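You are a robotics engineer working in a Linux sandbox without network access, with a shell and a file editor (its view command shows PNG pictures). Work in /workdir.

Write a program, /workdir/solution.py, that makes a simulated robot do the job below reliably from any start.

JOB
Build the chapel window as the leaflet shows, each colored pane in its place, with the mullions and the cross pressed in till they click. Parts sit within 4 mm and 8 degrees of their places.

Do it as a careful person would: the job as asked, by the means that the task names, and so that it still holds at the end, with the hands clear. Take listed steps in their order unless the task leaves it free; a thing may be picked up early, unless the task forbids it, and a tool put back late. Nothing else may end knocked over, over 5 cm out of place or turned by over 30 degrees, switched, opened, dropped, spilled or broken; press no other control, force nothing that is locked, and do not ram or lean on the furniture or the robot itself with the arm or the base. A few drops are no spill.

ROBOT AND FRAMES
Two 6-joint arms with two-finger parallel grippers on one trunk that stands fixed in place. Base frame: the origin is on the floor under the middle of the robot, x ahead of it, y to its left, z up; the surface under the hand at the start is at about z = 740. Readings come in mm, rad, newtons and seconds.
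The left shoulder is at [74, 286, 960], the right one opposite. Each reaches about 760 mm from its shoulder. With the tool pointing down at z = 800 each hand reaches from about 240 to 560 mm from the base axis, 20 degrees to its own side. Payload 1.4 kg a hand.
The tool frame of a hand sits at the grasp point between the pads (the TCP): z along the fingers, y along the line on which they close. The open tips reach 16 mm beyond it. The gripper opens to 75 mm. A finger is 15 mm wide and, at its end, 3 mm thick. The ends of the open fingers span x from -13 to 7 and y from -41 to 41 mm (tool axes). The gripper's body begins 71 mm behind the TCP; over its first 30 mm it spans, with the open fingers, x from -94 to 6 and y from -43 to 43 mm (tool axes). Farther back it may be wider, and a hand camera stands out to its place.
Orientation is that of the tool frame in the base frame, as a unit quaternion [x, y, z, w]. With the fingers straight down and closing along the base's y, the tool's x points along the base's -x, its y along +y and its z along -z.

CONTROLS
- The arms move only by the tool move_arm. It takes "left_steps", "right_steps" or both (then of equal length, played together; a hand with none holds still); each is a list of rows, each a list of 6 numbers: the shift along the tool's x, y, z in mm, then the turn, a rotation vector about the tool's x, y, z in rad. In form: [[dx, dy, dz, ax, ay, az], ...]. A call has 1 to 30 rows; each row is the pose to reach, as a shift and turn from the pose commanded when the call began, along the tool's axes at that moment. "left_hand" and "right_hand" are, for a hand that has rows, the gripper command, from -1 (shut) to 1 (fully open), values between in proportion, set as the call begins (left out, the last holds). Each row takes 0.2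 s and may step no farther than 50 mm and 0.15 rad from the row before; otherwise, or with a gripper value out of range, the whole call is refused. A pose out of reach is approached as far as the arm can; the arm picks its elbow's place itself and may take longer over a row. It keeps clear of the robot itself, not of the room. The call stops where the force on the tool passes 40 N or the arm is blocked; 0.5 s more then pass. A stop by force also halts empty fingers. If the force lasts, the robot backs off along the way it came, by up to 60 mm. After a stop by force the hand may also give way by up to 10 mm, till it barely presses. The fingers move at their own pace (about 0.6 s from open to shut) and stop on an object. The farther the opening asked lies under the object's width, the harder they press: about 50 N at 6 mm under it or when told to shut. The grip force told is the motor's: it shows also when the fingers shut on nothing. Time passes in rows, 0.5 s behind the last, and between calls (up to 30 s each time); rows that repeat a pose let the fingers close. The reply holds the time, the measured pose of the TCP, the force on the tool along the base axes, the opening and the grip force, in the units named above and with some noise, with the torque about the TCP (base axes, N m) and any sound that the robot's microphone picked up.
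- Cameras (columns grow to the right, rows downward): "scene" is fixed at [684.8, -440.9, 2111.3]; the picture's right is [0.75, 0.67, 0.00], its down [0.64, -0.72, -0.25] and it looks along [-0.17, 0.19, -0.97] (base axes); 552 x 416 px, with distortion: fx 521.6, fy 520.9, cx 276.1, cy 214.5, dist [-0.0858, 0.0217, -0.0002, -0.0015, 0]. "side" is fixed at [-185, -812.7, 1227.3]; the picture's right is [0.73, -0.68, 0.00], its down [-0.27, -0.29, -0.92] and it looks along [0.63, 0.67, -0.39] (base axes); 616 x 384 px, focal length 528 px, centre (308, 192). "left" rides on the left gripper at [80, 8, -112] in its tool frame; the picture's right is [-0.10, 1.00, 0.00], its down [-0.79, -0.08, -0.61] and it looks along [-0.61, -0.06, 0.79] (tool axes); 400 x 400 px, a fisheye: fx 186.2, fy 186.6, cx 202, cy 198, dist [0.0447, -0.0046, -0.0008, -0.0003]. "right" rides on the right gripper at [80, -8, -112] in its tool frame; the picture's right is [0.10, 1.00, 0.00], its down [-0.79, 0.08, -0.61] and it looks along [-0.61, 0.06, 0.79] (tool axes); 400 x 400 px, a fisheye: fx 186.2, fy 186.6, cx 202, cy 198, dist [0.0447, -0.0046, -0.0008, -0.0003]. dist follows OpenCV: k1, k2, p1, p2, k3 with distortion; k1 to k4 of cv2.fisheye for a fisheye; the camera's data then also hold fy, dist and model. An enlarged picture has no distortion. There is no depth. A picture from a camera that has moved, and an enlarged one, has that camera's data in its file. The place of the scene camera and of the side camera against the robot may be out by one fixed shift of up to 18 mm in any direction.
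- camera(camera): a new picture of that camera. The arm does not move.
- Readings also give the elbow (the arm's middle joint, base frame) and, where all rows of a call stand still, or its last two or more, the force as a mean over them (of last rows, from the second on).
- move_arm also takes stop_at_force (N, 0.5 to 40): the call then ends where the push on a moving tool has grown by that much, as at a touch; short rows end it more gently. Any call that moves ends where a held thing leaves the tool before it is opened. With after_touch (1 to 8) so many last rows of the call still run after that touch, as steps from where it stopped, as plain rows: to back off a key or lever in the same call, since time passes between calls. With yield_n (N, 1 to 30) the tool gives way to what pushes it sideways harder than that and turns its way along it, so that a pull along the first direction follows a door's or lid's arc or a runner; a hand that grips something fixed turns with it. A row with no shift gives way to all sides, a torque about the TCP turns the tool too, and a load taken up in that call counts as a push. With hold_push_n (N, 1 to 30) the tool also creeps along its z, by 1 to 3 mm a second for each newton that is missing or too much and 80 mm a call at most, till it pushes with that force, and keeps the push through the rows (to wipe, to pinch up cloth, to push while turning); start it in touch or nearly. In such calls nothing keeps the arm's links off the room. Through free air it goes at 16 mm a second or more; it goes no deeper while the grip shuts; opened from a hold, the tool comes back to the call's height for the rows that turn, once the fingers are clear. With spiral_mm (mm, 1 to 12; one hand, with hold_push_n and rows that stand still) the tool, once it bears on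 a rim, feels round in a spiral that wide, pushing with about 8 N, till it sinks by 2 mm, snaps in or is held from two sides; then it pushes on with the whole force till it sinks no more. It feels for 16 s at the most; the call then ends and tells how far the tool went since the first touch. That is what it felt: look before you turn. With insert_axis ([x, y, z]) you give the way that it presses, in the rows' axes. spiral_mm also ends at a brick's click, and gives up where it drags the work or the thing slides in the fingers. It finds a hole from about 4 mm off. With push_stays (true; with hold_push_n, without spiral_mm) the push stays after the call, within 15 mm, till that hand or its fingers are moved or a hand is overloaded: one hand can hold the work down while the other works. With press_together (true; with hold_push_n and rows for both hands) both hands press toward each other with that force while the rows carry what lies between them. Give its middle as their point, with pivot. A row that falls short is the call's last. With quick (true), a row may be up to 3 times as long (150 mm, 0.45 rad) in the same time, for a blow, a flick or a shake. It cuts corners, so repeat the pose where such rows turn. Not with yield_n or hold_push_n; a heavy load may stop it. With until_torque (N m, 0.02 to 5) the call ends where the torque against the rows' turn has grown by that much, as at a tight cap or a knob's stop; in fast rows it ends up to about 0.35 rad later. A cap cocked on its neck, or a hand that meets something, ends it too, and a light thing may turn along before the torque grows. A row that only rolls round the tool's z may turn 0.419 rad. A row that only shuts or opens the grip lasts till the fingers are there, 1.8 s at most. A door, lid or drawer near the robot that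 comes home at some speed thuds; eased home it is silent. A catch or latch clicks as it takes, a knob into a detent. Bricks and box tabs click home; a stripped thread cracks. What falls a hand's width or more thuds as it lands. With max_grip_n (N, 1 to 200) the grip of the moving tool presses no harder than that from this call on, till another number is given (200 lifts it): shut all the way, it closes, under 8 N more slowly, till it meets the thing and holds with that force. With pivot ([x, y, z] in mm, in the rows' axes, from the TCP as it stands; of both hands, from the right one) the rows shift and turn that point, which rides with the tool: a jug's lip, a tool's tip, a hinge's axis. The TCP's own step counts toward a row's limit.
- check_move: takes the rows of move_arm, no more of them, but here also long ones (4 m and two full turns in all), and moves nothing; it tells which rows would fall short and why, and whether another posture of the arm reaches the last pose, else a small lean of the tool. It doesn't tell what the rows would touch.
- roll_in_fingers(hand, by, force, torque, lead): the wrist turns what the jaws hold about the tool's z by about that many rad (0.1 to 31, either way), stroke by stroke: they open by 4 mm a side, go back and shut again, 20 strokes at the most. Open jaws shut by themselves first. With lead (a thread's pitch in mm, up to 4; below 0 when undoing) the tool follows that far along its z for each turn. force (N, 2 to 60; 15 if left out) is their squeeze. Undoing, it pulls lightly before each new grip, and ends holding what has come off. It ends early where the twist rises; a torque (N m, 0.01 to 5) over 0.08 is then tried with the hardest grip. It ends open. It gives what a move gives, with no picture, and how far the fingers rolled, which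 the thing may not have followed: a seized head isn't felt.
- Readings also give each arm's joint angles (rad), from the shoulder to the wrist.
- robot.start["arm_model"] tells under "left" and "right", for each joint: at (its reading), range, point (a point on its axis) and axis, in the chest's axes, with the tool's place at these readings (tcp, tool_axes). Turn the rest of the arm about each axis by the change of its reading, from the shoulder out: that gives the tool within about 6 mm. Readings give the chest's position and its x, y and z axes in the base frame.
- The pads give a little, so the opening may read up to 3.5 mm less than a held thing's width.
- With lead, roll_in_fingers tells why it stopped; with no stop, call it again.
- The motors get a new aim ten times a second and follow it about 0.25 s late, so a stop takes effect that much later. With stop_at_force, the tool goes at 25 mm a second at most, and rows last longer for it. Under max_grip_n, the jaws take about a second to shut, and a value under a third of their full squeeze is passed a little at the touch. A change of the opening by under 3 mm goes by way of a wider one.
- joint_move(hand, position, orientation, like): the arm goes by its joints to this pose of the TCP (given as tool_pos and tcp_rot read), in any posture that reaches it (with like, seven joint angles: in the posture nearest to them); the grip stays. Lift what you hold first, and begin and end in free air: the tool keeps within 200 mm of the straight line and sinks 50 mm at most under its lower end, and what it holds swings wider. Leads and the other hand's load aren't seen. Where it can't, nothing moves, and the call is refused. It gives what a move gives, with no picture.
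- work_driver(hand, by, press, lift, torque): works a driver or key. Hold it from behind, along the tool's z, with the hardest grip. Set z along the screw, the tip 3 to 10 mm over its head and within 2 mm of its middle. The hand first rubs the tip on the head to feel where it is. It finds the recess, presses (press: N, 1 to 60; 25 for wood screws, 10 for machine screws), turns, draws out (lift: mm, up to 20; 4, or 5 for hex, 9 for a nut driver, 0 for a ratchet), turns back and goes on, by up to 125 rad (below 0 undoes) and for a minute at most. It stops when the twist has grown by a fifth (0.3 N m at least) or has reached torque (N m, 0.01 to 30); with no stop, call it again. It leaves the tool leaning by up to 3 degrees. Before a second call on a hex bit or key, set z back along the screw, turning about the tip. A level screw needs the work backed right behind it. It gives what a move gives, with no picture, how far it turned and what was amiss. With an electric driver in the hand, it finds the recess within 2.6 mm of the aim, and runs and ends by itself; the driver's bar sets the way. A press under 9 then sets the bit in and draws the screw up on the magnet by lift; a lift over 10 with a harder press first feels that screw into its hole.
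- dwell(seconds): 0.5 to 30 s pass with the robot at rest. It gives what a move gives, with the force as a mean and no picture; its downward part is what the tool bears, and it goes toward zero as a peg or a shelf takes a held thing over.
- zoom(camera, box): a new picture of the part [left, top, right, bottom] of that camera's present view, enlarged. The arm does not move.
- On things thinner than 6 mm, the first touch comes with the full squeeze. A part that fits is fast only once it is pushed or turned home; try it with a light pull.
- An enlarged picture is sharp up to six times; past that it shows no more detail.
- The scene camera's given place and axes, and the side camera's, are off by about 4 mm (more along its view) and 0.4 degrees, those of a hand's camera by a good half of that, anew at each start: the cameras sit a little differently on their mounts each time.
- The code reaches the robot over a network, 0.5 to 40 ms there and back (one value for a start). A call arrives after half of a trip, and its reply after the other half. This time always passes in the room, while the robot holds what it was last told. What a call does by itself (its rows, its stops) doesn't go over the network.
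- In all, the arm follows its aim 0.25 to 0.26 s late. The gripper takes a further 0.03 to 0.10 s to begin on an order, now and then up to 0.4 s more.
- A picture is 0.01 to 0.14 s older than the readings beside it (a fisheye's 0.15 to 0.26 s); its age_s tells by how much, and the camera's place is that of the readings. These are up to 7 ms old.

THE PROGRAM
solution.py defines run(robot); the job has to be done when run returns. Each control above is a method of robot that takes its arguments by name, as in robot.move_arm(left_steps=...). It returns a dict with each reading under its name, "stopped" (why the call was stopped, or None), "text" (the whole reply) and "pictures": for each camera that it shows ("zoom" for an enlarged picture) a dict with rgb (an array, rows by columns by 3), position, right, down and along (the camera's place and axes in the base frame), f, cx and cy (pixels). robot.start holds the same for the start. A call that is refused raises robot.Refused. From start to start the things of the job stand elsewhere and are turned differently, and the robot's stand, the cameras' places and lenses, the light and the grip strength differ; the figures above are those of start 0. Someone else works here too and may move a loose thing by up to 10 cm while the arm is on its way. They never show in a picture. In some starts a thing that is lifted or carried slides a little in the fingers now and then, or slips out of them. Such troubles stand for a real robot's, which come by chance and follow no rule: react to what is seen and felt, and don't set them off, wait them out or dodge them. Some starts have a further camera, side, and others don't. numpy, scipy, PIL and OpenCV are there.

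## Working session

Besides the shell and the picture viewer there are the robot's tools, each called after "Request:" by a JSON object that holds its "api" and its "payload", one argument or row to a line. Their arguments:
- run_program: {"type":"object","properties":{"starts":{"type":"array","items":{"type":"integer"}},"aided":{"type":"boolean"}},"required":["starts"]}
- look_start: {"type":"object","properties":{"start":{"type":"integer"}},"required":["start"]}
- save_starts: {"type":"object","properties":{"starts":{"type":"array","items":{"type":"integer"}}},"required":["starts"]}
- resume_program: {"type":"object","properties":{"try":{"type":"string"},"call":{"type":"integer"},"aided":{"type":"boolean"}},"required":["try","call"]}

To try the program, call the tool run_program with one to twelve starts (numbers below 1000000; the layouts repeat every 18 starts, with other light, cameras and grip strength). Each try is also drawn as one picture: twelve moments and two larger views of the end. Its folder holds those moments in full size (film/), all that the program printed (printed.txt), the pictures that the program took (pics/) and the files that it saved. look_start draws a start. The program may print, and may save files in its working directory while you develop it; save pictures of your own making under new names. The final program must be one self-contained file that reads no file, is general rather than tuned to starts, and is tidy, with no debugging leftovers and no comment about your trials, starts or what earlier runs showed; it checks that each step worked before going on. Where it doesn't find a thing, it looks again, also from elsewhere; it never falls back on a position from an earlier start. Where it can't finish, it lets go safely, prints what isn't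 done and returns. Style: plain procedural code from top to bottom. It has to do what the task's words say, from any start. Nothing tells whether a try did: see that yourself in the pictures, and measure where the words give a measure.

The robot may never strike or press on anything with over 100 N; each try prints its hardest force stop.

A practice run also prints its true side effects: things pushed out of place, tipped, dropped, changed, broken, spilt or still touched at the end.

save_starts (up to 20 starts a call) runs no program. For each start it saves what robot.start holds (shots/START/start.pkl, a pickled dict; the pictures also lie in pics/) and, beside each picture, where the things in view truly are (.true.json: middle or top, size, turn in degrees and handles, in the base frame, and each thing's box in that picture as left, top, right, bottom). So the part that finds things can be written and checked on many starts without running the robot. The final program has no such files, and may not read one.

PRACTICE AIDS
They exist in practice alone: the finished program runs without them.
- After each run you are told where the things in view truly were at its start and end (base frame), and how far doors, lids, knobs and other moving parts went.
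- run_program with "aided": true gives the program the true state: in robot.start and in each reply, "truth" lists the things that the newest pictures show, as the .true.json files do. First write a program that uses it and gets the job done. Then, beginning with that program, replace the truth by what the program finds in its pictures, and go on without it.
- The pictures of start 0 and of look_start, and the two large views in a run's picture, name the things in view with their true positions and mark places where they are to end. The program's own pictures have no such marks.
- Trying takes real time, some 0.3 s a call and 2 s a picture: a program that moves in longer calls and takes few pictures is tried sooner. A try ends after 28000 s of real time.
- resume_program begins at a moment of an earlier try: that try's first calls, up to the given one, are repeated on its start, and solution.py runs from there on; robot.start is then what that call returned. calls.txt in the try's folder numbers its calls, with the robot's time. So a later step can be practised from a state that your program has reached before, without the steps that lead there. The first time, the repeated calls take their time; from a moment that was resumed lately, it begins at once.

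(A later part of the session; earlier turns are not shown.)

View /workdir/v/a.png

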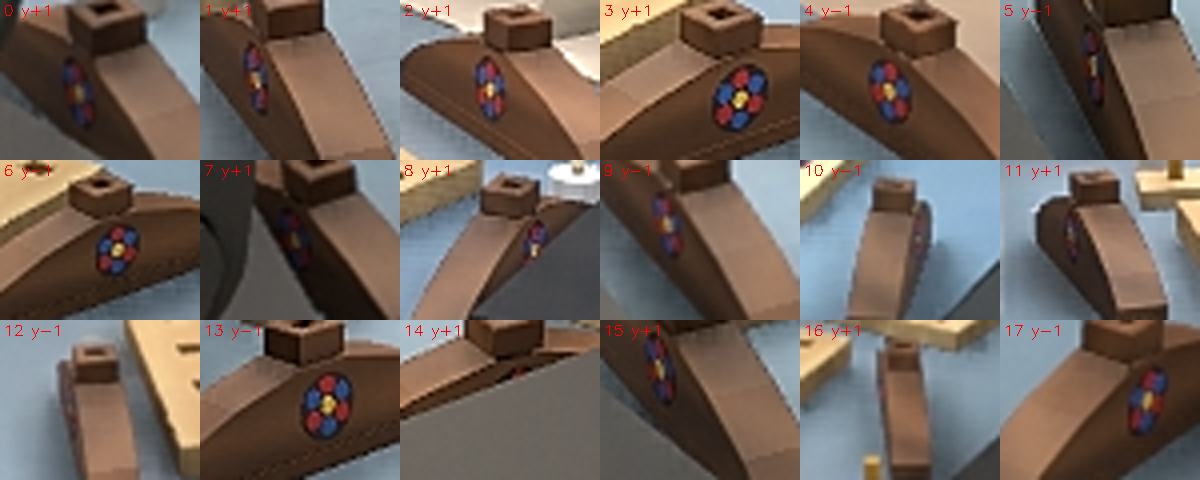

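```bash
cd /workdir && ls && wc -l src/*.py hooks.py && cat src/p1_arm.py src/p2_shapes.py
```

```text
__pycache__
a.txt
a1.py
b.txt
build.py
c0.py
dev.py
dev.txt
e1.py
e10.py
e2.py
e3.py
e5.py
e6.py
e7.py
e8.py
e9.py
ed.py
hooks.py
k0.py
kin.py
lay.py
lg.sh
lg2.sh
lib.py
m1.py
mont.py
off.py
pics
plot.py
reach.py
rect.py
runs
seg.py
shots
solution.py
src
src_old6
src_old7
st.py
stands.pkl
start0
summ.py
t1.py
t10.py
t11.py
t12.py
t13.py
t14.py
t15.py
t16.py
t17.py
t18.py
t19.py
t2.py
t20.py
t21.py
t22.py
t23.py
t24.py
t25.py
t26.py
t27.py
t28.py
t29.py
t3.py
t30.py
t31.py
t32.py
t33.py
t34.py
t35.py
t36.py
t37.py
t4.py
t5.py
t6.py
t7.py
t8.py
t9.py
v
vc.py
vf.py
vz.py
  136 src/p1_arm.py
  134 src/p2_shapes.py
  393 src/p3_vision.py
  169 src/p4_move.py
  220 src/p5_plan.py
  318 src/p6_look.py
  346 src/p7_job.py
  106 hooks.py
 1822 total
"""Build the chapel window: tea lights, mullions, three rows of panes, gable, cross.

Every part is found in the pictures by fitting a model of its edges. The camera on the hand then
guides the hand to the part and the part to its place. Lengths are in mm, angles in rad, and
poses are 4 x 4 matrices in the base frame.
"""
import itertools
from types import SimpleNamespace

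import cv2
import numpy as np
from scipy.optimize import linear_sum_assignment
from scipy.spatial import ConvexHull
from scipy.spatial.transform import Rotation

X, Y, Z = 0, 1, 2
DEG = np.pi / 180
TABLE = 740.0


# ---------------------------------------------------------------- poses

def shift(x=0.0, y=0.0, z=0.0):
    x, y, z = np.broadcast_arrays(x, y, z)
    pose = np.tile(np.eye(4), x.shape + (1, 1))
    pose[..., :3, 3] = np.stack([x, y, z], -1)
    return pose


def turn(axis, angle):
    i, j = (axis + 1) % 3, (axis + 2) % 3
    pose = np.tile(np.eye(4), np.shape(angle) + (1, 1))
    pose[..., i, i] = pose[..., j, j] = np.cos(angle)
    pose[..., j, i] = np.sin(angle)
    pose[..., i, j] = -np.sin(angle)
    return pose


def inverse(pose):
    return np.linalg.inv(pose)


def apply(pose, points):
    return np.asarray(points, float) @ pose[..., :3, :3].swapaxes(-1, -2) + pose[..., None, :3, 3]


def from_step(step):
    """The pose for a shift and a rotation vector."""
    pose = shift(*step[:3])
    pose[:3, :3] = Rotation.from_rotvec(step[3:]).as_matrix()
    return pose


def step_between(first, second):
    """Shift and rotation vector from one pose to another, along the axes of the first."""
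    pose = inverse(first) @ second
    return np.concatenate([pose[..., :3, 3], Rotation.from_matrix(pose[..., :3, :3]).as_rotvec()], -1)


def length(vectors):
    return np.linalg.norm(vectors, axis=-1)


def unit(vectors):
    return vectors / (length(vectors)[..., None] + 1e-12)


def heading(pose):
    return np.arctan2(pose[1, 0], pose[0, 0])


def on_table(x, y, yaw):
    return shift(x, y, TABLE) @ turn(Z, yaw)


# ---------------------------------------------------------------- the arms' geometry

SIDE = {"left": 1.0, "right": -1.0}
OTHER = {"left": "right", "right": "left"}
LOWEST = np.array([-2.583, -1.536, 0.035, -1.536, 0.035, -2.059])
HIGHEST = np.array([3.019, 2.059, 3.054, 1.536, 3.107, 2.059])
DOWN = turn(Y, np.pi)
WRIST = np.array([-44.0, 0.0, -166.3])


def links(hand, joints):
    """The frames of the six joints and of the tool."""
    s, q = SIDE[hand], np.moveaxis(joints, -1, 0)
    steps = [shift(60, 300 * s, 960) @ turn(Z, -s * q[0]),
             shift(x=20) @ turn(Y, q[1]),
             shift(z=264) @ turn(Y, q[2] - np.pi / 2),
             shift(245, 0, 60) @ turn(Y, q[3] - np.pi / 2),
             shift(z=-74) @ turn(X, s * (q[4] - np.pi / 2)),
             turn(Z, s * q[5]),
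             DOWN @ shift(*-WRIST)]
    return list(itertools.accumulate(steps, np.matmul))


def tool_at(hand, joints):
    return links(hand, joints)[-1]


def jacobian(hand, joints, point):
    """How a point that rides on the tool shifts and turns with each joint."""
    s, frames = SIDE[hand], links(hand, joints)
    axes = np.array([f[:3, k] for f, k in zip(frames, (Z, Y, Y, Y, X, Z))])
    axes *= np.array([-s, 1, 1, 1, s, s])[:, None]
    origins = np.array([f[:3, 3] for f in frames[:6]])
    return np.vstack([np.cross(axes, point - origins).T, axes.T])


def joints_for(hand, pose):
    """The joint angles for a tool pose, NaN where it is out of reach."""
    s = SIDE[hand]
    wrist = apply(pose, [WRIST])[..., 0, :] - [60, 300 * s, 960]
    swing = np.arctan2(wrist[..., 1], wrist[..., 0])
    local = turn(Z, -swing) @ pose
    pitch = np.arctan2(-local[..., 2, 2], local[..., 0, 2])
    out = length(wrist[..., :2]) - 20 - 74 * np.cos(pitch)
    up = wrist[..., 2] + 74 * np.sin(pitch)
    forearm = np.hypot(245, 60)
    cosine = (out ** 2 + up ** 2 - 264 ** 2 - forearm ** 2) / (2 * 264 * forearm)
    bend = np.arccos(np.where(abs(cosine) <= 1, cosine, np.nan))
    shoulder = np.arctan2(out, up) - np.arctan2(forearm * np.sin(bend), 264 + forearm * cosine)
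    elbow = bend + np.arctan2(60, 245)
    rest = turn(Y, np.pi / 2 - pitch) @ local @ DOWN
    return np.stack([-s * swing, shoulder, elbow, pitch - shoulder - elbow + np.pi / 2,
                     np.pi / 2 + s * np.arctan2(-rest[..., 1, 2], rest[..., 2, 2]),
                     s * np.arctan2(-rest[..., 0, 1], rest[..., 0, 0])], -1)


def leeway(joints):
    """The least angle left to a joint's end, a stretched elbow or a folded wrist."""
    room = np.minimum(joints - LOWEST, HIGHEST - joints).min(-1)
    room = np.minimum(room, 0.5 * (joints[..., 2] - 0.5))
    return np.nan_to_num(np.minimum(room, 1.25 - abs(joints[..., 4] - np.pi / 2)), nan=-1.0)


# ---------------------------------------------------------------- shapes

OUTLINE, RIM, LIP = 0, 1, 2


def solid(points, paint, faint=False):
    """A convex solid with its planes and edges. A faint one hides things but is not looked for."""
    points = np.array(points, float)
    planes = ConvexHull(points).equations
    planes = planes[~np.triu(length(planes[:, None] - planes) < 1e-3, 1).any(0)]
    lies_on = abs(points @ planes[:, :3].T + planes[:, 3]) < 0.01
    edges = []
    for a, b in itertools.combinations(range(len(planes)), 2):
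        ends = points[lies_on[:, a] & lies_on[:, b]]
        if len(ends) > 1 and not faint:
            order = np.argsort(ends @ np.cross(planes[a, :3], planes[b, :3]))
            edges.append((ends[order[0]], ends[order[-1]], planes[a, :3], planes[b, :3], OUTLINE, paint))
    return {"points": points, "planes": planes, "edges": edges, "paint": paint}


def rectangle(wide, deep, z, x=0.0, y=0.0):
    return np.array([[x + a * wide / 2, y + b * deep / 2, z] for a, b in ((1, 1), (-1, 1), (-1, -1), (1, -1))])


def circle(radius, z, x=0.0, y=0.0, corners=24):
    angles = np.arange(corners) * 2 * np.pi / corners
    return np.stack([x + radius * np.cos(angles), y + radius * np.sin(angles), 0 * angles + z], -1)


def block(wide, deep, bottom, top, paint, x=0.0, y=0.0, faint=False):
    return solid([*rectangle(wide, deep, bottom, x, y), *rectangle(wide, deep, top, x, y)], paint, faint)


def slab(wide, deep, height, paint, chamfer=1.0):
    """A block with its upper and lower edges broken."""
    rings = [(chamfer, 0), (0, chamfer), (0, height - chamfer), (chamfer, height)]
    return solid([p for inset, z in rings for p in rectangle(wide - 2 * inset, deep - 2 * inset, z)], paint)


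def hole(outer, inner, paint):
    """The edges of a hole: its lip on the surface, and its rim below the chamfer."""
    up, edges = np.array([0, 0, 1.0]), []
    for a, b, c, d in zip(outer, np.roll(outer, -1, 0), inner, np.roll(inner, -1, 0)):
        chamfer, wall = unit(np.cross(b - a, c - a)), unit(np.cross(up, b - a))
        edges += [(a, b, up, chamfer, LIP, paint), (c, d, chamfer, wall, RIM, paint)]
    return edges


def shape(solids, holes=(), spacing=1.5):
    """Solids and holes, with points spread along all of their edges."""
    rows = []
    for a, b, first, second, kind, paint in [e for s in solids for e in s["edges"]] + sum(holes, []):
        count = max(1, int(length(b - a) / spacing))
        for part in (np.arange(count) + 0.5) / count:
            rows.append((a + (b - a) * part, unit(b - a), first, second, kind, paint,
                         min(part, 1 - part) * length(b - a) if length(b - a) > 6 else 3.0))
    keys = ("at", "along", "first", "second", "kind", "paint", "from_end")
    return {"solids": solids, "points": np.vstack([s["points"] for s in solids]),
            "edges": {key: np.array([row[k] for row in rows]) for k, key in enumerate(keys)}}


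PLINTH_TOP = 24.0
SOCKETS = [(x, -28.0) for x in (-96, -32, 32, 96)]
RECESSES = [(-50.0, 30.0), (50.0, 30.0)]
RACK_SOCKETS = [(x, 0.0) for x in (-84, -28, 28, 84)]
PANE_SLOTS = [(x, y) for y in (-70, 0, 70) for x in (-75, 0, 75)]
PANE_ROWS = [("green", "red", "green"), ("blue", "yellow", "blue"), ("purple", "white", "purple")]
PANE_PAINTS = ("green", "red", "blue", "yellow", "purple", "white")
RACK_FLOOR = 6.0
MULLION_LENGTH = 149.0
PANE_HEIGHT = 40.0
GABLE_TOP = 70.0


def socket(wide, deep, z, x, y, paint, chamfer=1.1):
    return hole(rectangle(wide + 2 * chamfer, deep + 2 * chamfer, z, x, y),
                rectangle(wide, deep, z - chamfer, x, y), paint)


def mullion_shape():
    solids = []
    for side in (1, -1):
        rings = [(13.0, 3.1, 7.5, 0.0), (16.0, 3.1, 9.0, 1.5), (16.0, 3.1, 9.0, 143.0), (13.0, 4.9, 7.5, 149.0)]
        solids.append(solid([p for wide, inner, outer, z in rings
                             for p in rectangle(wide, outer - inner, z, y=side * (inner + outer) / 2)], "brown"))
    return shape(solids + [block(6, 12, 1, 145, "brown", faint=True)])


def pane_shape(paint):
    rings = [(52, 0), (56, 2), (56, PANE_HEIGHT - 2), (52, PANE_HEIGHT)]
    return shape([solid([p for wide, z in rings for p in rectangle(wide, 5, z)], paint)])


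def gable_shape():
    arch = [(110, 0), (110, 18), (90, 31), (62, 43), (33, 51.5), (0, 58.5)]
    body = solid([(a * x, b * 15, z) for x, z in arch for a in (1, -1) for b in (1, -1) if x or a > 0], "brown")
    return shape([body, block(28, 28, 50, GABLE_TOP, "brown")], [socket(10.7, 10.7, GABLE_TOP, 0, 0, "brown", 1.4)])


def finger_shape(side):
    """A finger whose pad lies in the plane y = 0."""
    rings = [[(x, side * y, z) for x in (6, inner) for y in (0, thick)]
             for z, inner, thick in ((15.6, -7.4, 1.9), (-12, -27, 6.6), (-50, -53, 22.3), (-71, -70, 24))]
    return shape([solid(rings[k] + rings[k + 1], "black", faint=k == 2) for k in range(3)])


SHAPES = {
    "plinth": shape([slab(250, 125, PLINTH_TOP, "wood")],
                    [socket(16.7, 18.7, PLINTH_TOP, x, y, "wood") for x, y in SOCKETS]
                    + [hole(circle(21.5, PLINTH_TOP, x, y), circle(20.45, PLINTH_TOP - 1.2, x, y), "wood")
                       for x, y in RECESSES]),
    "mullion rack": shape([slab(220, 60, 26, "wood")], [socket(19.2, 21.2, 26, x, y, "wood") for x, y in RACK_SOCKETS]),
    "pane rack": shape([slab(235, 190, 22, "wood")]),
    "holder": shape([slab(56, 56, 16, "wood")]),
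    "light": shape([solid([*circle(18.5, 0), *circle(19, 0.5), *circle(19, 16), *circle(18, 17)], "white"),
                    block(8, 8, 17, 36, "flame", faint=True)]),
    "mullion": mullion_shape(),
    "gable": gable_shape(),
    "cross": shape([block(10, 10, 0, 66, "gold"), block(38, 9.9, 41, 51, "gold")], spacing=1.0),
    "stand": shape([block(421, 192, 0, 3, "white"),
                    solid([*rectangle(421, 3, 0, y=-94.5), *rectangle(421, 3, 270, y=54)], "white"),
                    solid([*rectangle(260, 180, 0), *rectangle(260, 2, 225, y=32)], "white", faint=True)], spacing=5),
    "shelf": shape([block(245, 860, 780, 850, "black", x=45, faint=True),
                    block(70, 70, 850, 1700, "black", x=-45, faint=True),
                    block(140, 140, 0, 780, "black", faint=True),
                    *(block(110, 110, 850, 1000, "black", x=60, y=y, faint=True) for y in (-300, 300))]),
    "finger+": finger_shape(1),
    "finger-": finger_shape(-1),
    "palm": shape([block(100, 110, -170, -68, "black", x=-44, faint=True)]),
    **{paint + " pane": pane_shape(paint) for paint in (*PANE_PAINTS, "tinted")},
}
WEIGHTS = {"gable": 1.5, "mullion": 0.2, "light": 0.15}
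```

```bash
cd /workdir && cat src/p3_vision.py
```

```text
# ---------------------------------------------------------------- pictures

TABLE_MIDDLE, TABLE_REACH = np.array([480, 50]), np.array([280, 650])
TABLE_TINT = np.array([-0.135, -0.085])
PAINTS = {"wood": (67, 16, 0.22, 0.7), "brown": (39, 14, 0.22, 0.9), "gold": (76, 14, 0.7, 9.0),
          "yellow": (82, 14, 0.7, 9.0), "red": (0, 20, 0.7, 9.0), "green": (140, 28, 0.4, 9.0),
          "blue": (-134, 25, 0.45, 9.0), "purple": (-58, 28, 0.35, 9.0), "table": (-148, 35, 0.085, 0.35)}
things = {}
casts = {}
chance = np.random.default_rng(0)


def tints(rgb):
    logs = np.log(rgb.astype(np.float32) + 6)
    return np.stack([logs[..., 0] - logs[..., 1], logs[..., 1] - logs[..., 2]], -1)


def make_view(camera, picture):
    pose = shift(*picture["position"])
    pose[:3, :3] = Rotation.from_matrix(np.array([picture[k] for k in ("right", "down", "along")]).T).as_matrix()
    return {"camera": camera, "pose": pose, "rgb": picture["rgb"].astype(np.float32), "maps": {},
            "focal": np.array([picture["f"], picture.get("fy", picture["f"])]),
            "centre": np.array([picture["cx"], picture["cy"]]),
            "fisheye": picture.get("model") == "fisheye", "dist": picture.get("dist", [0.0] * 5)}


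def project(view, points):
    local = (np.asarray(points) - view["pose"][:3, 3]) @ view["pose"][:3, :3]
    k = view["dist"]
    if view["fisheye"]:
        angle = np.arctan2(length(local[..., :2]), local[..., 2])[..., None]
        flat = unit(local[..., :2]) * angle * np.polyval([k[3], k[2], k[1], k[0], 1], angle ** 2)
    else:
        flat = local[..., :2] / np.maximum(local[..., 2:], 1.0)
        r2 = np.minimum(length(flat) ** 2, 2.0)[..., None]
        skew = np.array([k[3], k[2]])
        flat = flat * (np.polyval([k[4], k[1], k[0], 1], r2) + 2 * (flat @ skew)[..., None]) + r2 * skew
    return flat * view["focal"] + view["centre"] - 0.5


def rays(view, pixels):
    """The directions in which pixels look."""
    lens = np.diag([*view["focal"], 1.0])
    lens[:2, 2] = view["centre"] - 0.5
    undistort = cv2.fisheye.undistortPoints if view["fisheye"] else cv2.undistortPoints
    flat = undistort(np.array(pixels, float).reshape(-1, 1, 2), lens, np.array(view["dist"], float))[:, 0]
    return unit(np.c_[flat, np.ones(len(flat))]) @ view["pose"][:3, :3].T


def in_picture(view, pixels, border=4):
    size = np.array(view["rgb"].shape[1::-1])
    inside = ((pixels > border) & (pixels < size - 1 - border)).all(-1)
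    return inside & (length(pixels - size / 2) < 0.53 * size[0] - border) if view["fisheye"] else inside


def sample(image, pixels):
    """The image's values at an array of pixels, rows by columns by 2."""
    return cv2.remap(image, pixels.astype(np.float32), None, cv2.INTER_LINEAR, borderMode=cv2.BORDER_REPLICATE)


def learn_cast(view):
    """Take the camera's colour cast from the pale blue table."""
    x, y = np.mgrid[230:620:6, -400:450:6].reshape(2, -1)
    pixels = project(view, np.stack([x, y, 0 * x + TABLE], -1))
    colours = sample(view["rgb"], pixels[None])[0][in_picture(view, pixels)]
    tint = tints(colours)
    pale = tint[(length(tint) < 0.33) & (colours.mean(-1) > 95)]
    casts[view["camera"]] = np.percentile(pale, 30, 0) - TABLE_TINT if len(pale) > 100 else np.zeros(2)


def ramp(values, low, high):
    return np.clip((values - low) / (high - low), 0, 1)


def paint_map(view, paint):
    """How well each pixel matches a paint, from 0 to 1."""
    maps = view["maps"]
    if not maps:
        smooth = cv2.GaussianBlur(view["rgb"], (0, 0), 0.7)
        tint = tints(smooth) - casts[view["camera"]] * ramp(smooth[..., 1:], 256, 225)
        tint[..., 0] = np.where((smooth[..., 0] > 246) & (tint[..., 1] > 0.15),
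                                np.maximum(tint[..., 0], 0.45 * tint[..., 1]), tint[..., 0])
        maps.update(hue=np.arctan2(tint[..., 1], tint[..., 0]) / DEG, depth=length(tint),
                    light=np.log(view["rgb"].mean(-1) + 6))
    if paint not in maps:
        if paint == "white":
            shaded = 0.14 * ramp(maps["light"], 5.35, 5.1)
            match = (ramp(maps["depth"] - shaded, 0.18, 0.11) * ramp(maps["light"], 4.0, 4.4)
                     * (1 - paint_map(view, "table")))
        elif paint == "tinted":
            match = np.max([paint_map(view, one) for one in PANE_PAINTS], 0)
        elif paint == "black":
            match = ramp(maps["depth"], 0.26, 0.16) * ramp(maps["light"], 4.7, 4.3)
        else:
            hue, width, low, high = PAINTS[paint]
            match = (ramp(abs((maps["hue"] - hue + 180) % 360 - 180), 1.3 * width, 0.7 * width)
                     * ramp(maps["depth"], 0.7 * low, 1.15 * low) * ramp(maps["depth"], 1.2 * high, 0.85 * high))
        maps[paint] = match.astype(np.float32)
    return maps[paint]


# ---------------------------------------------------------------- fitting shapes to pictures

def first_hits(origin, ends, among=None):
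    """For rays from a point: where each first meets a known thing (1 at its end), and the paint there."""
    nearest, paints = np.full(len(ends), np.inf), np.full(len(ends), "", "U8")
    ways = unit(ends - origin)
    for thing in things.values() if among is None else among:
        back = inverse(thing["pose"])
        start = apply(back, [origin])[0]
        for part in SHAPES[thing["shape"]]["solids"]:
            middle = (part["points"].min(0) + part["points"].max(0)) / 2
            towards = thing["pose"][:3, :3] @ (middle - start)
            near = np.flatnonzero(length(np.cross(ways, towards)) < length(part["points"] - middle).max())
            slope = (apply(back, ends[near]) - start) @ part["planes"][:, :3].T + 1e-12
            crossing = -(part["planes"][:, :3] @ start + part["planes"][:, 3]) / slope
            enter = np.where(slope < 0, crossing, -np.inf).max(1)
            hit = (enter < np.where(slope > 0, crossing, np.inf).min(1)) & (enter > 0) & (enter < nearest[near])
            nearest[near[hit]], paints[near[hit]] = enter[hit], part["paint"]
    return nearest, paints


def pick_rows(table, rows):
    return {key: column[rows] for key, column in table.items()}


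def visible_edges(view, names, most=500):
    """Points on those edges of the named things that the view should show."""
    eye, tables = view["pose"][:3, 3], []
    for name in names:
        edges, pose = dict(SHAPES[things[name]["shape"]]["edges"]), things[name]["pose"]
        edges["at"] = apply(pose, edges["at"])
        edges.update({key: edges[key] @ pose[:3, :3].T for key in ("along", "first", "second")})
        tables.append(edges)
    edges = {key: np.concatenate([table[key] for table in tables]) for key in tables[0]}
    ray = unit(edges["at"] - eye)
    first, second = ((ray * edges[key]).sum(-1) < 0 for key in ("first", "second"))
    sharp = (edges["first"] * edges["second"]).sum(-1) < 0.75
    wanted = np.choose(edges["kind"], [(first != second) | (first & sharp), first, first & ~second])
    edges["crease"] = (edges["kind"] == OUTLINE) & first & second
    outward = unit(np.cross(edges["along"], ray))
    lean = edges["second"] + edges["first"] * np.where(first & second, -1, 1)[:, None]
    edges["outward"] = outward * np.sign((outward * lean).sum(-1))[:, None]
    pixels = project(view, edges["at"])
    tangent = project(view, edges["at"] + edges["along"] * 0.1) - pixels
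    across = project(view, edges["at"] + edges["outward"] * 0.1) - pixels
    normal = unit(tangent[:, ::-1] * [1, -1])
    edges["normal"] = normal * np.sign((normal * across).sum(-1))[:, None]
    edges["scale"] = abs((normal * across).sum(-1)) * 10 + 1e-6
    wanted &= in_picture(view, pixels) & (edges["from_end"] * length(tangent) * 10 > 1.2)
    rows = np.flatnonzero(wanted)
    cells = np.c_[pixels[rows] // 3, (edges["normal"][rows] * 1.2).round(), edges["crease"][rows]]
    rows = rows[np.sort(np.unique(cells, axis=0, return_index=True)[1])]
    edges = pick_rows(edges, rows[::1 + len(rows) // (2 * most)])
    aside = edges["outward"] * (2.5 / edges["scale"])[:, None]
    slack = np.where(edges["kind"] == OUTLINE, 0.4, 5.0) / length(edges["at"] - eye)
    free = first_hits(eye, edges["at"])[0] > 1 - slack
    for side in (-1, 1):
        reach, paints = first_hits(eye, edges["at"] + side * aside)
        free &= (reach > 1 - slack - 3 * length(aside) / length(edges["at"] - eye)) | (paints == edges["paint"]) & (side < 0)
    edges["crease"] |= (edges["kind"] == OUTLINE) & (paints == edges["paint"])
    edges["channel"] = np.where(edges["kind"] == OUTLINE, edges["paint"], "light")
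    rows = np.flatnonzero(free)
    return pick_rows(edges, rows[::1 + len(rows) // most])


def correction(twist, centre):
    return shift(*centre) @ from_step(twist) @ shift(*-centre)


def pixel_slopes(view, points, centre):
    """How the pixels of points move when the points shift, and turn about a centre."""
    pixels = project(view, points)
    moves = [np.broadcast_to(axis, points.shape) for axis in np.eye(3)]
    moves += [np.cross(axis, points - centre) for axis in np.eye(3)]
    sizes = [0.1] * 3 + [0.001] * 3
    return pixels, np.stack([(project(view, points + m * s) - pixels) / s for m, s in zip(moves, sizes)], -1)


def outline_slope(view, channel, blur):
    """The gradient of a paint's map, scaled to about 1 at a clean outline."""
    if (channel, blur) not in view["maps"]:
        paint_map(view, "table")
        smooth = cv2.GaussianBlur(paint_map(view, channel), (0, 0), blur)
        slope = np.dstack(np.gradient(smooth)[::-1]) * 2.5 * blur
        view["maps"][channel, blur] = (slope / np.maximum(1, length(slope))[..., None]).astype(np.float32)
    return view["maps"][channel, blur]


def rough_fit(view, edges, centre, spread):
    """Search widely for the move, in units of the spread, that lays outlines on their paints."""
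    rows = np.flatnonzero(~edges["crease"])
    edges = pick_rows(edges, rows[::1 + len(rows) // 250])
    if len(rows) < 10:
        return np.zeros(spread.shape[1])
    pixels, slopes = pixel_slopes(view, edges["at"], centre)
    slopes = slopes @ spread
    stiffness, axes = np.linalg.eigh(np.einsum("nia,nib->ab", slopes, slopes) / len(pixels))
    tries = chance.normal(size=(3000, len(axes))) * 1.3
    tries[0] = 0
    for blur in (5.0, 3.5, 2.5, 1.8, 1.3):
        moved = pixels + (tries @ slopes.reshape(-1, len(axes)).T).reshape(len(tries), -1, 2)
        score = -0.008 * (tries ** 2).sum(1)
        for channel in np.unique(edges["channel"]):
            mine = edges["channel"] == channel
            slope = sample(outline_slope(view, channel, blur), moved[:, mine])
            score -= np.einsum("kni,ni->k", slope, edges["normal"][mine]) / len(pixels)
        best = tries[np.argsort(-score)[:25]]
        jitter = np.minimum(0.6, 0.4 * blur / np.sqrt(abs(stiffness) + 1e-9))
        tries = np.vstack([best, best.repeat(32, 0) + (chance.normal(size=(800, len(axes))) * jitter) @ axes.T])
    return best[0]


def edge_offsets(view, edges, pixels, reach):
    """Along each normal: how far off the likeliest edge lies, and how clear it is (0 to 1)."""
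    steps = np.arange(-reach - 2, reach + 2.1, 0.5)
    line = pixels[:, None] + steps[:, None] * edges["normal"][:, None]
    beside = (edges["normal"][:, ::-1] * [1, -1])[:, None]
    colour = sum(sample(view["rgb"], line + k * beside) for k in (-1, 0, 1)) / 3
    change = colour[:, 5:-3] ** 1.5 - colour[:, 3:-5] ** 1.5
    inner, outer = np.log(colour[:, 1:-7] + 10), np.log(colour[:, 7:-1] + 10)
    match = np.zeros(line.shape[:2], np.float32)
    for paint in np.unique(edges["paint"]):
        match[edges["paint"] == paint] = sample(paint_map(view, paint), line[edges["paint"] == paint])
    gate = np.where(edges["crease"][:, None], np.minimum(match[:, :-8], match[:, 8:]),
                    (0.15 + 0.85 * match[:, :-8]) * (1 - 0.6 * match[:, 8:]))
    gate = np.where(edges["kind"][:, None] == OUTLINE, gate, (change.sum(-1) < 0) * match[:, :-8] ** 0.3)
    size = length(change)
    clarity = ramp(length(outer - inner), 0.06, 0.35) * gate
    peak = (size[:, 1:-1] >= size[:, :-2]) & (size[:, 1:-1] > size[:, 2:])
    merit = peak * (clarity * np.sqrt(size) * np.exp(-(steps[4:-4] / reach) ** 2))[:, 1:-1]
    rows, k = np.arange(len(pixels)), merit.argmax(1) + 1
    before, here, after = size[rows, k - 1], size[rows, k], size[rows, k + 1]
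    offsets = steps[k + 4] + 0.25 * np.clip((after - before) / (2 * here - before - after + 1e-6), -1, 1)
    return offsets, clarity[rows, k] * (merit.max(1) > 0)


def move_things(names, move):
    for name in names:
        things[name]["pose"] = move @ things[name]["pose"]


def fit(names, views, centre, spread, search=True):
    """Find the rigid move that lays the named things on the pictures.

    The columns of spread are the moves (shift, turn about centre) to be expected. Gives the move,
    the share of the outline that was found again, and the spread that is left.
    """
    amount, move, found, information = np.zeros(spread.shape[1]), np.eye(4), 0.0, np.eye(spread.shape[1])
    if search:
        amount = rough_fit(views[0], visible_edges(views[0], names), centre, spread)
    for count, reaches in enumerate([(4, 3, 2)] + [(6, 4, 3)] * (len(views) > 1) + [(2, 2)]):
        move = correction(spread @ amount, centre)
        move_things(names, move)
        seen = [(view, visible_edges(view, names)) for view in (views if count else views[:1])]
        move_things(names, inverse(move))
        seen = [(view, edges, apply(inverse(move), edges["at"])) for view, edges in seen if len(edges["at"]) > 5]
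        if not seen:
            return np.eye(4), 0.0, spread
        for reach in reaches:
            rows = []
            for view, edges, points in seen:
                twist = spread @ amount
                pixels, slopes = pixel_slopes(view, apply(correction(twist, centre), points), centre + twist[:3])
                offsets, clarity = edge_offsets(view, edges, pixels, reach)
                noise = np.hypot(0.3, 0.15 * edges["scale"])
                weight = clarity * np.where(edges["crease"], 0.3, 1) * min(1, 60 / len(points))
                rows.append((np.einsum("ni,nia->na", edges["normal"], slopes) @ spread, offsets, noise, weight,
                             clarity, edges["crease"]))
            slopes, offsets, noise, weight, clarity, crease = map(np.concatenate, zip(*rows))
            change = np.zeros(len(amount))
            for loose in (2 * reach, reach, 2, 2):
                trust = weight / noise ** 2 / (1 + ((offsets - slopes @ change) / (loose * noise)) ** 2) ** 2
                information = np.eye(len(amount)) + (slopes.T * trust) @ slopes
                change = np.linalg.solve(information, (slopes.T * trust) @ offsets - amount)
            amount = amount + change
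            close = abs(offsets - slopes @ change) < 0.4 + 2 * noise
            found = (close & (clarity > 0.3) & ~crease).sum() / max(12, (~crease).sum())
    return correction(spread @ amount, centre), found, spread @ np.linalg.cholesky(np.linalg.inv(information))


# ---------------------------------------------------------------- searching the table

def footprint(members, cell):
    """Probe points for a group of things at the origin: on its top, and on a ring round it."""
    points = np.vstack([apply(m["pose"], SHAPES[m["shape"]]["points"]) for m in members])
    half = int(abs(points[:, :2]).max() / cell) + 6
    x, y = np.mgrid[-half:half + 1, -half:half + 1].reshape(2, -1) * cell
    reach, paints = first_hits(np.array([0, 0, 1e6]), np.stack([x, y, 0 * x], -1), members)
    heights = np.where(np.isfinite(reach), (1 - reach) * 1e6, 0)
    inside = np.isfinite(reach).reshape(2 * half + 1, -1)
    away = cv2.distanceTransform((~inside).astype(np.uint8), cv2.DIST_L2, 3).ravel()
    layers = {}
    for paint in set(paints) & {"white", *PAINTS}:
        levels = np.where(paints == paint, (heights / (4 * cell)).round(), -1)
        share = (paints == paint).sum() ** 0.5 / sum((paints == p).sum() ** 0.5 for p in set(paints) - {""})
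        for level in np.unique(levels[levels >= 0]):
            chosen = levels == level
            layers[paint, heights[chosen].mean()] = (np.c_[x, y][chosen], share / (paints == paint).sum())
    ring = (away > 1.3) & (away < 4.3)
    main = SHAPES[members[0]["shape"]]["solids"][0]["paint"]
    layers[main, 0.4 * min(points[:, 2].max(), 24) + 0.01] = (np.c_[x, y][ring], -1 / ring.sum())
    return layers, int(half * 1.42)


def likely_places(view, members, yaws, count, middle=TABLE_MIDDLE, reach=TABLE_REACH, cell=3.0):
    """The places on the table, within reach of a middle, where the picture looks most like the group."""
    layers, half = footprint(members, cell)
    x, y = np.meshgrid(*(np.arange(m - r, m + r, cell) for m, r in zip(middle, reach)), indexing="ij")
    wide_x, wide_y = np.meshgrid(x[0, 0] + np.arange(-half, len(x) + half) * cell,
                                 y[0, 0] + np.arange(-half, x.shape[1] + half) * cell, indexing="ij")
    flats = {}
    for paint, height in layers:
        pixels = project(view, np.stack([wide_x, wide_y, 0 * wide_x + TABLE + height], -1))
        flats[paint, height] = np.where(in_picture(view, pixels, 0), sample(paint_map(view, paint), pixels), 0.3)
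    best, best_yaw = np.full(x.shape, -1.0), np.zeros(x.shape)
    for yaw in yaws:
        score = 0
        for key, (probes, weight) in layers.items():
            kernel = np.zeros((2 * half + 1,) * 2, np.float32)
            np.add.at(kernel, tuple((probes @ turn(Z, yaw)[:2, :2].T / cell).round().astype(int).T + half), weight)
            score += cv2.matchTemplate(flats[key].astype(np.float32), kernel, cv2.TM_CCORR)
        best_yaw, best = np.where(score > best, yaw, best_yaw), np.maximum(score, best)
    places = []
    for _ in range(count):
        k = np.unravel_index(best.argmax(), best.shape)
        places.append((best[k], on_table(x[k], y[k], best_yaw[k])))
        best[np.hypot(x - x[k], y - y[k]) < 0.5 * half * cell] = -1
    return places


def at_height(view, pixels, height):
    """The points that pixels show, if these lie at a height over the table."""
    eye, ways = view["pose"][:3, 3], rays(view, pixels)
    return eye + ways * (TABLE + height - eye[2]) / np.minimum(ways[:, 2:], -0.05)


def stray_paint(view, paint):
    """A map that is 1 where a paint shows that no known thing accounts for, 0 where it may be hidden, and else negative."""
    shown, eye = paint_map(view, paint) > 0.5, view["pose"][:3, 3]
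    grid = np.mgrid[0:shown.shape[0]:2, 0:shown.shape[1]:2][::-1] + 0.5
    ends = at_height(view, grid.reshape(2, -1).T, 0)
    reach, paints = first_hits(eye, ends)
    behind = first_hits(eye, ends, [thing for thing in things.values() if thing["shape"] in ("stand", "shelf")])[0]
    known, tall = (cv2.resize(mask.reshape(grid.shape[1:]).astype(np.float32), shown.shape[::-1])
                   for mask in ((paints == paint) | (behind < 1), (1 - reach) * (eye[2] - TABLE) > 45))
    margin = np.ones((2 * int(2 * view["focal"][0] / (eye[2] - TABLE)) + 3,) * 2)
    return np.where(shown, 1 - np.ceil(cv2.dilate(known, margin)), 0.65 * tall - 0.7)


def stray_patches(view, paint, near):
    """The pixels of each patch of stray paint over the table, large and near ones first."""
    count, labels = cv2.connectedComponents((stray_paint(view, paint) > 0).astype(np.uint8))
    patches = []
    for label in np.flatnonzero(np.bincount(labels.ravel(), minlength=count)[1:] > 8) + 1:
        pixels = np.argwhere(labels == label)[:, ::-1]
        point = at_height(view, [pixels.mean(0)], 15)[0]
        area = len(pixels) * (length(point - view["pose"][:3, 3]) / view["focal"][0]) ** 2
        if 60 < area < 25000 and (abs(point[:2] - TABLE_MIDDLE) < TABLE_REACH).all():
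            patches.append((length((point - near)[:2]) / 150 - np.log(min(area, 1500)), pixels))
    return [pixels for _, pixels in sorted(patches, key=lambda patch: patch[0])]


FACES = np.array([np.eye(4), turn(X, np.pi), *(turn(axis, way * np.pi / 2) for axis in (X, Y) for way in (1, -1))])


def likely_poses(view, shape_name, pixel):
    """Poses of a part, on any of its faces or leaning, in which it covers the stray paint round a pixel best."""
    solids = SHAPES[shape_name]["solids"]
    inside = np.vstack([chance.dirichlet([1.5 / len(part["points"])] * len(part["points"]), 50) @ part["points"]
                        for part in solids if part["paint"] == solids[0]["paint"]])
    middle, stray = inside.mean(0), stray_paint(view, solids[0]["paint"])
    poses = (turn(Z, np.arange(0, 360, 45) * DEG)[:, None] @ FACES).reshape(-1, 4, 4)
    poses[:, :3, 3] = [at_height(view, [pixel], -apply(pose, inside - middle)[:, 2].min())[0] for pose in poses]
    eye, reach = view["pose"][:3, 3], length(inside - middle).max()
    for scatter in np.repeat([1.0, 0.6, 0.35, 0.2, 0.1], 3):
        noise = chance.normal(size=(len(poses), 40, 7)) * scatter * (np.arange(40) > 0)[:, None]
        noise[:, ::2, [3, 4, 6]] = 0
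        tries = poses[:, None].repeat(40, 1)
        turns = Rotation.from_rotvec((noise[..., 3:6] * [0.25, 0.25, 0.3]).reshape(-1, 3)).as_matrix()
        tries[..., :3, :3] = turns.reshape(-1, 40, 3, 3) @ tries[..., :3, :3]
        tries[..., :3, 3] += noise[..., :3] * [0.2, 0.2, 0] * reach + 0.1 * noise[..., 6:] * (eye - tries[..., :3, 3])
        points = apply(tries, inside - middle)
        pixels = project(view, points)
        spread = pixels - pixels.mean(-2, keepdims=True)
        scores = (np.sqrt(abs(np.linalg.det(spread.swapaxes(-1, -2) @ spread)))
                  * sample(stray, pixels.reshape(-1, len(inside), 2)).mean(1).reshape(len(poses), -1))
        lowest = points[..., 2].min(-1) - TABLE
        scores -= abs(scores) * (0.5 * ramp(lowest, -4, -20) + 0.08 * ramp(lowest, 4, 40))
        poses, best = tries[np.arange(len(poses)), scores.argmax(1)], scores.max(1)
    return poses[np.argsort(-best)] @ shift(*-middle)
```

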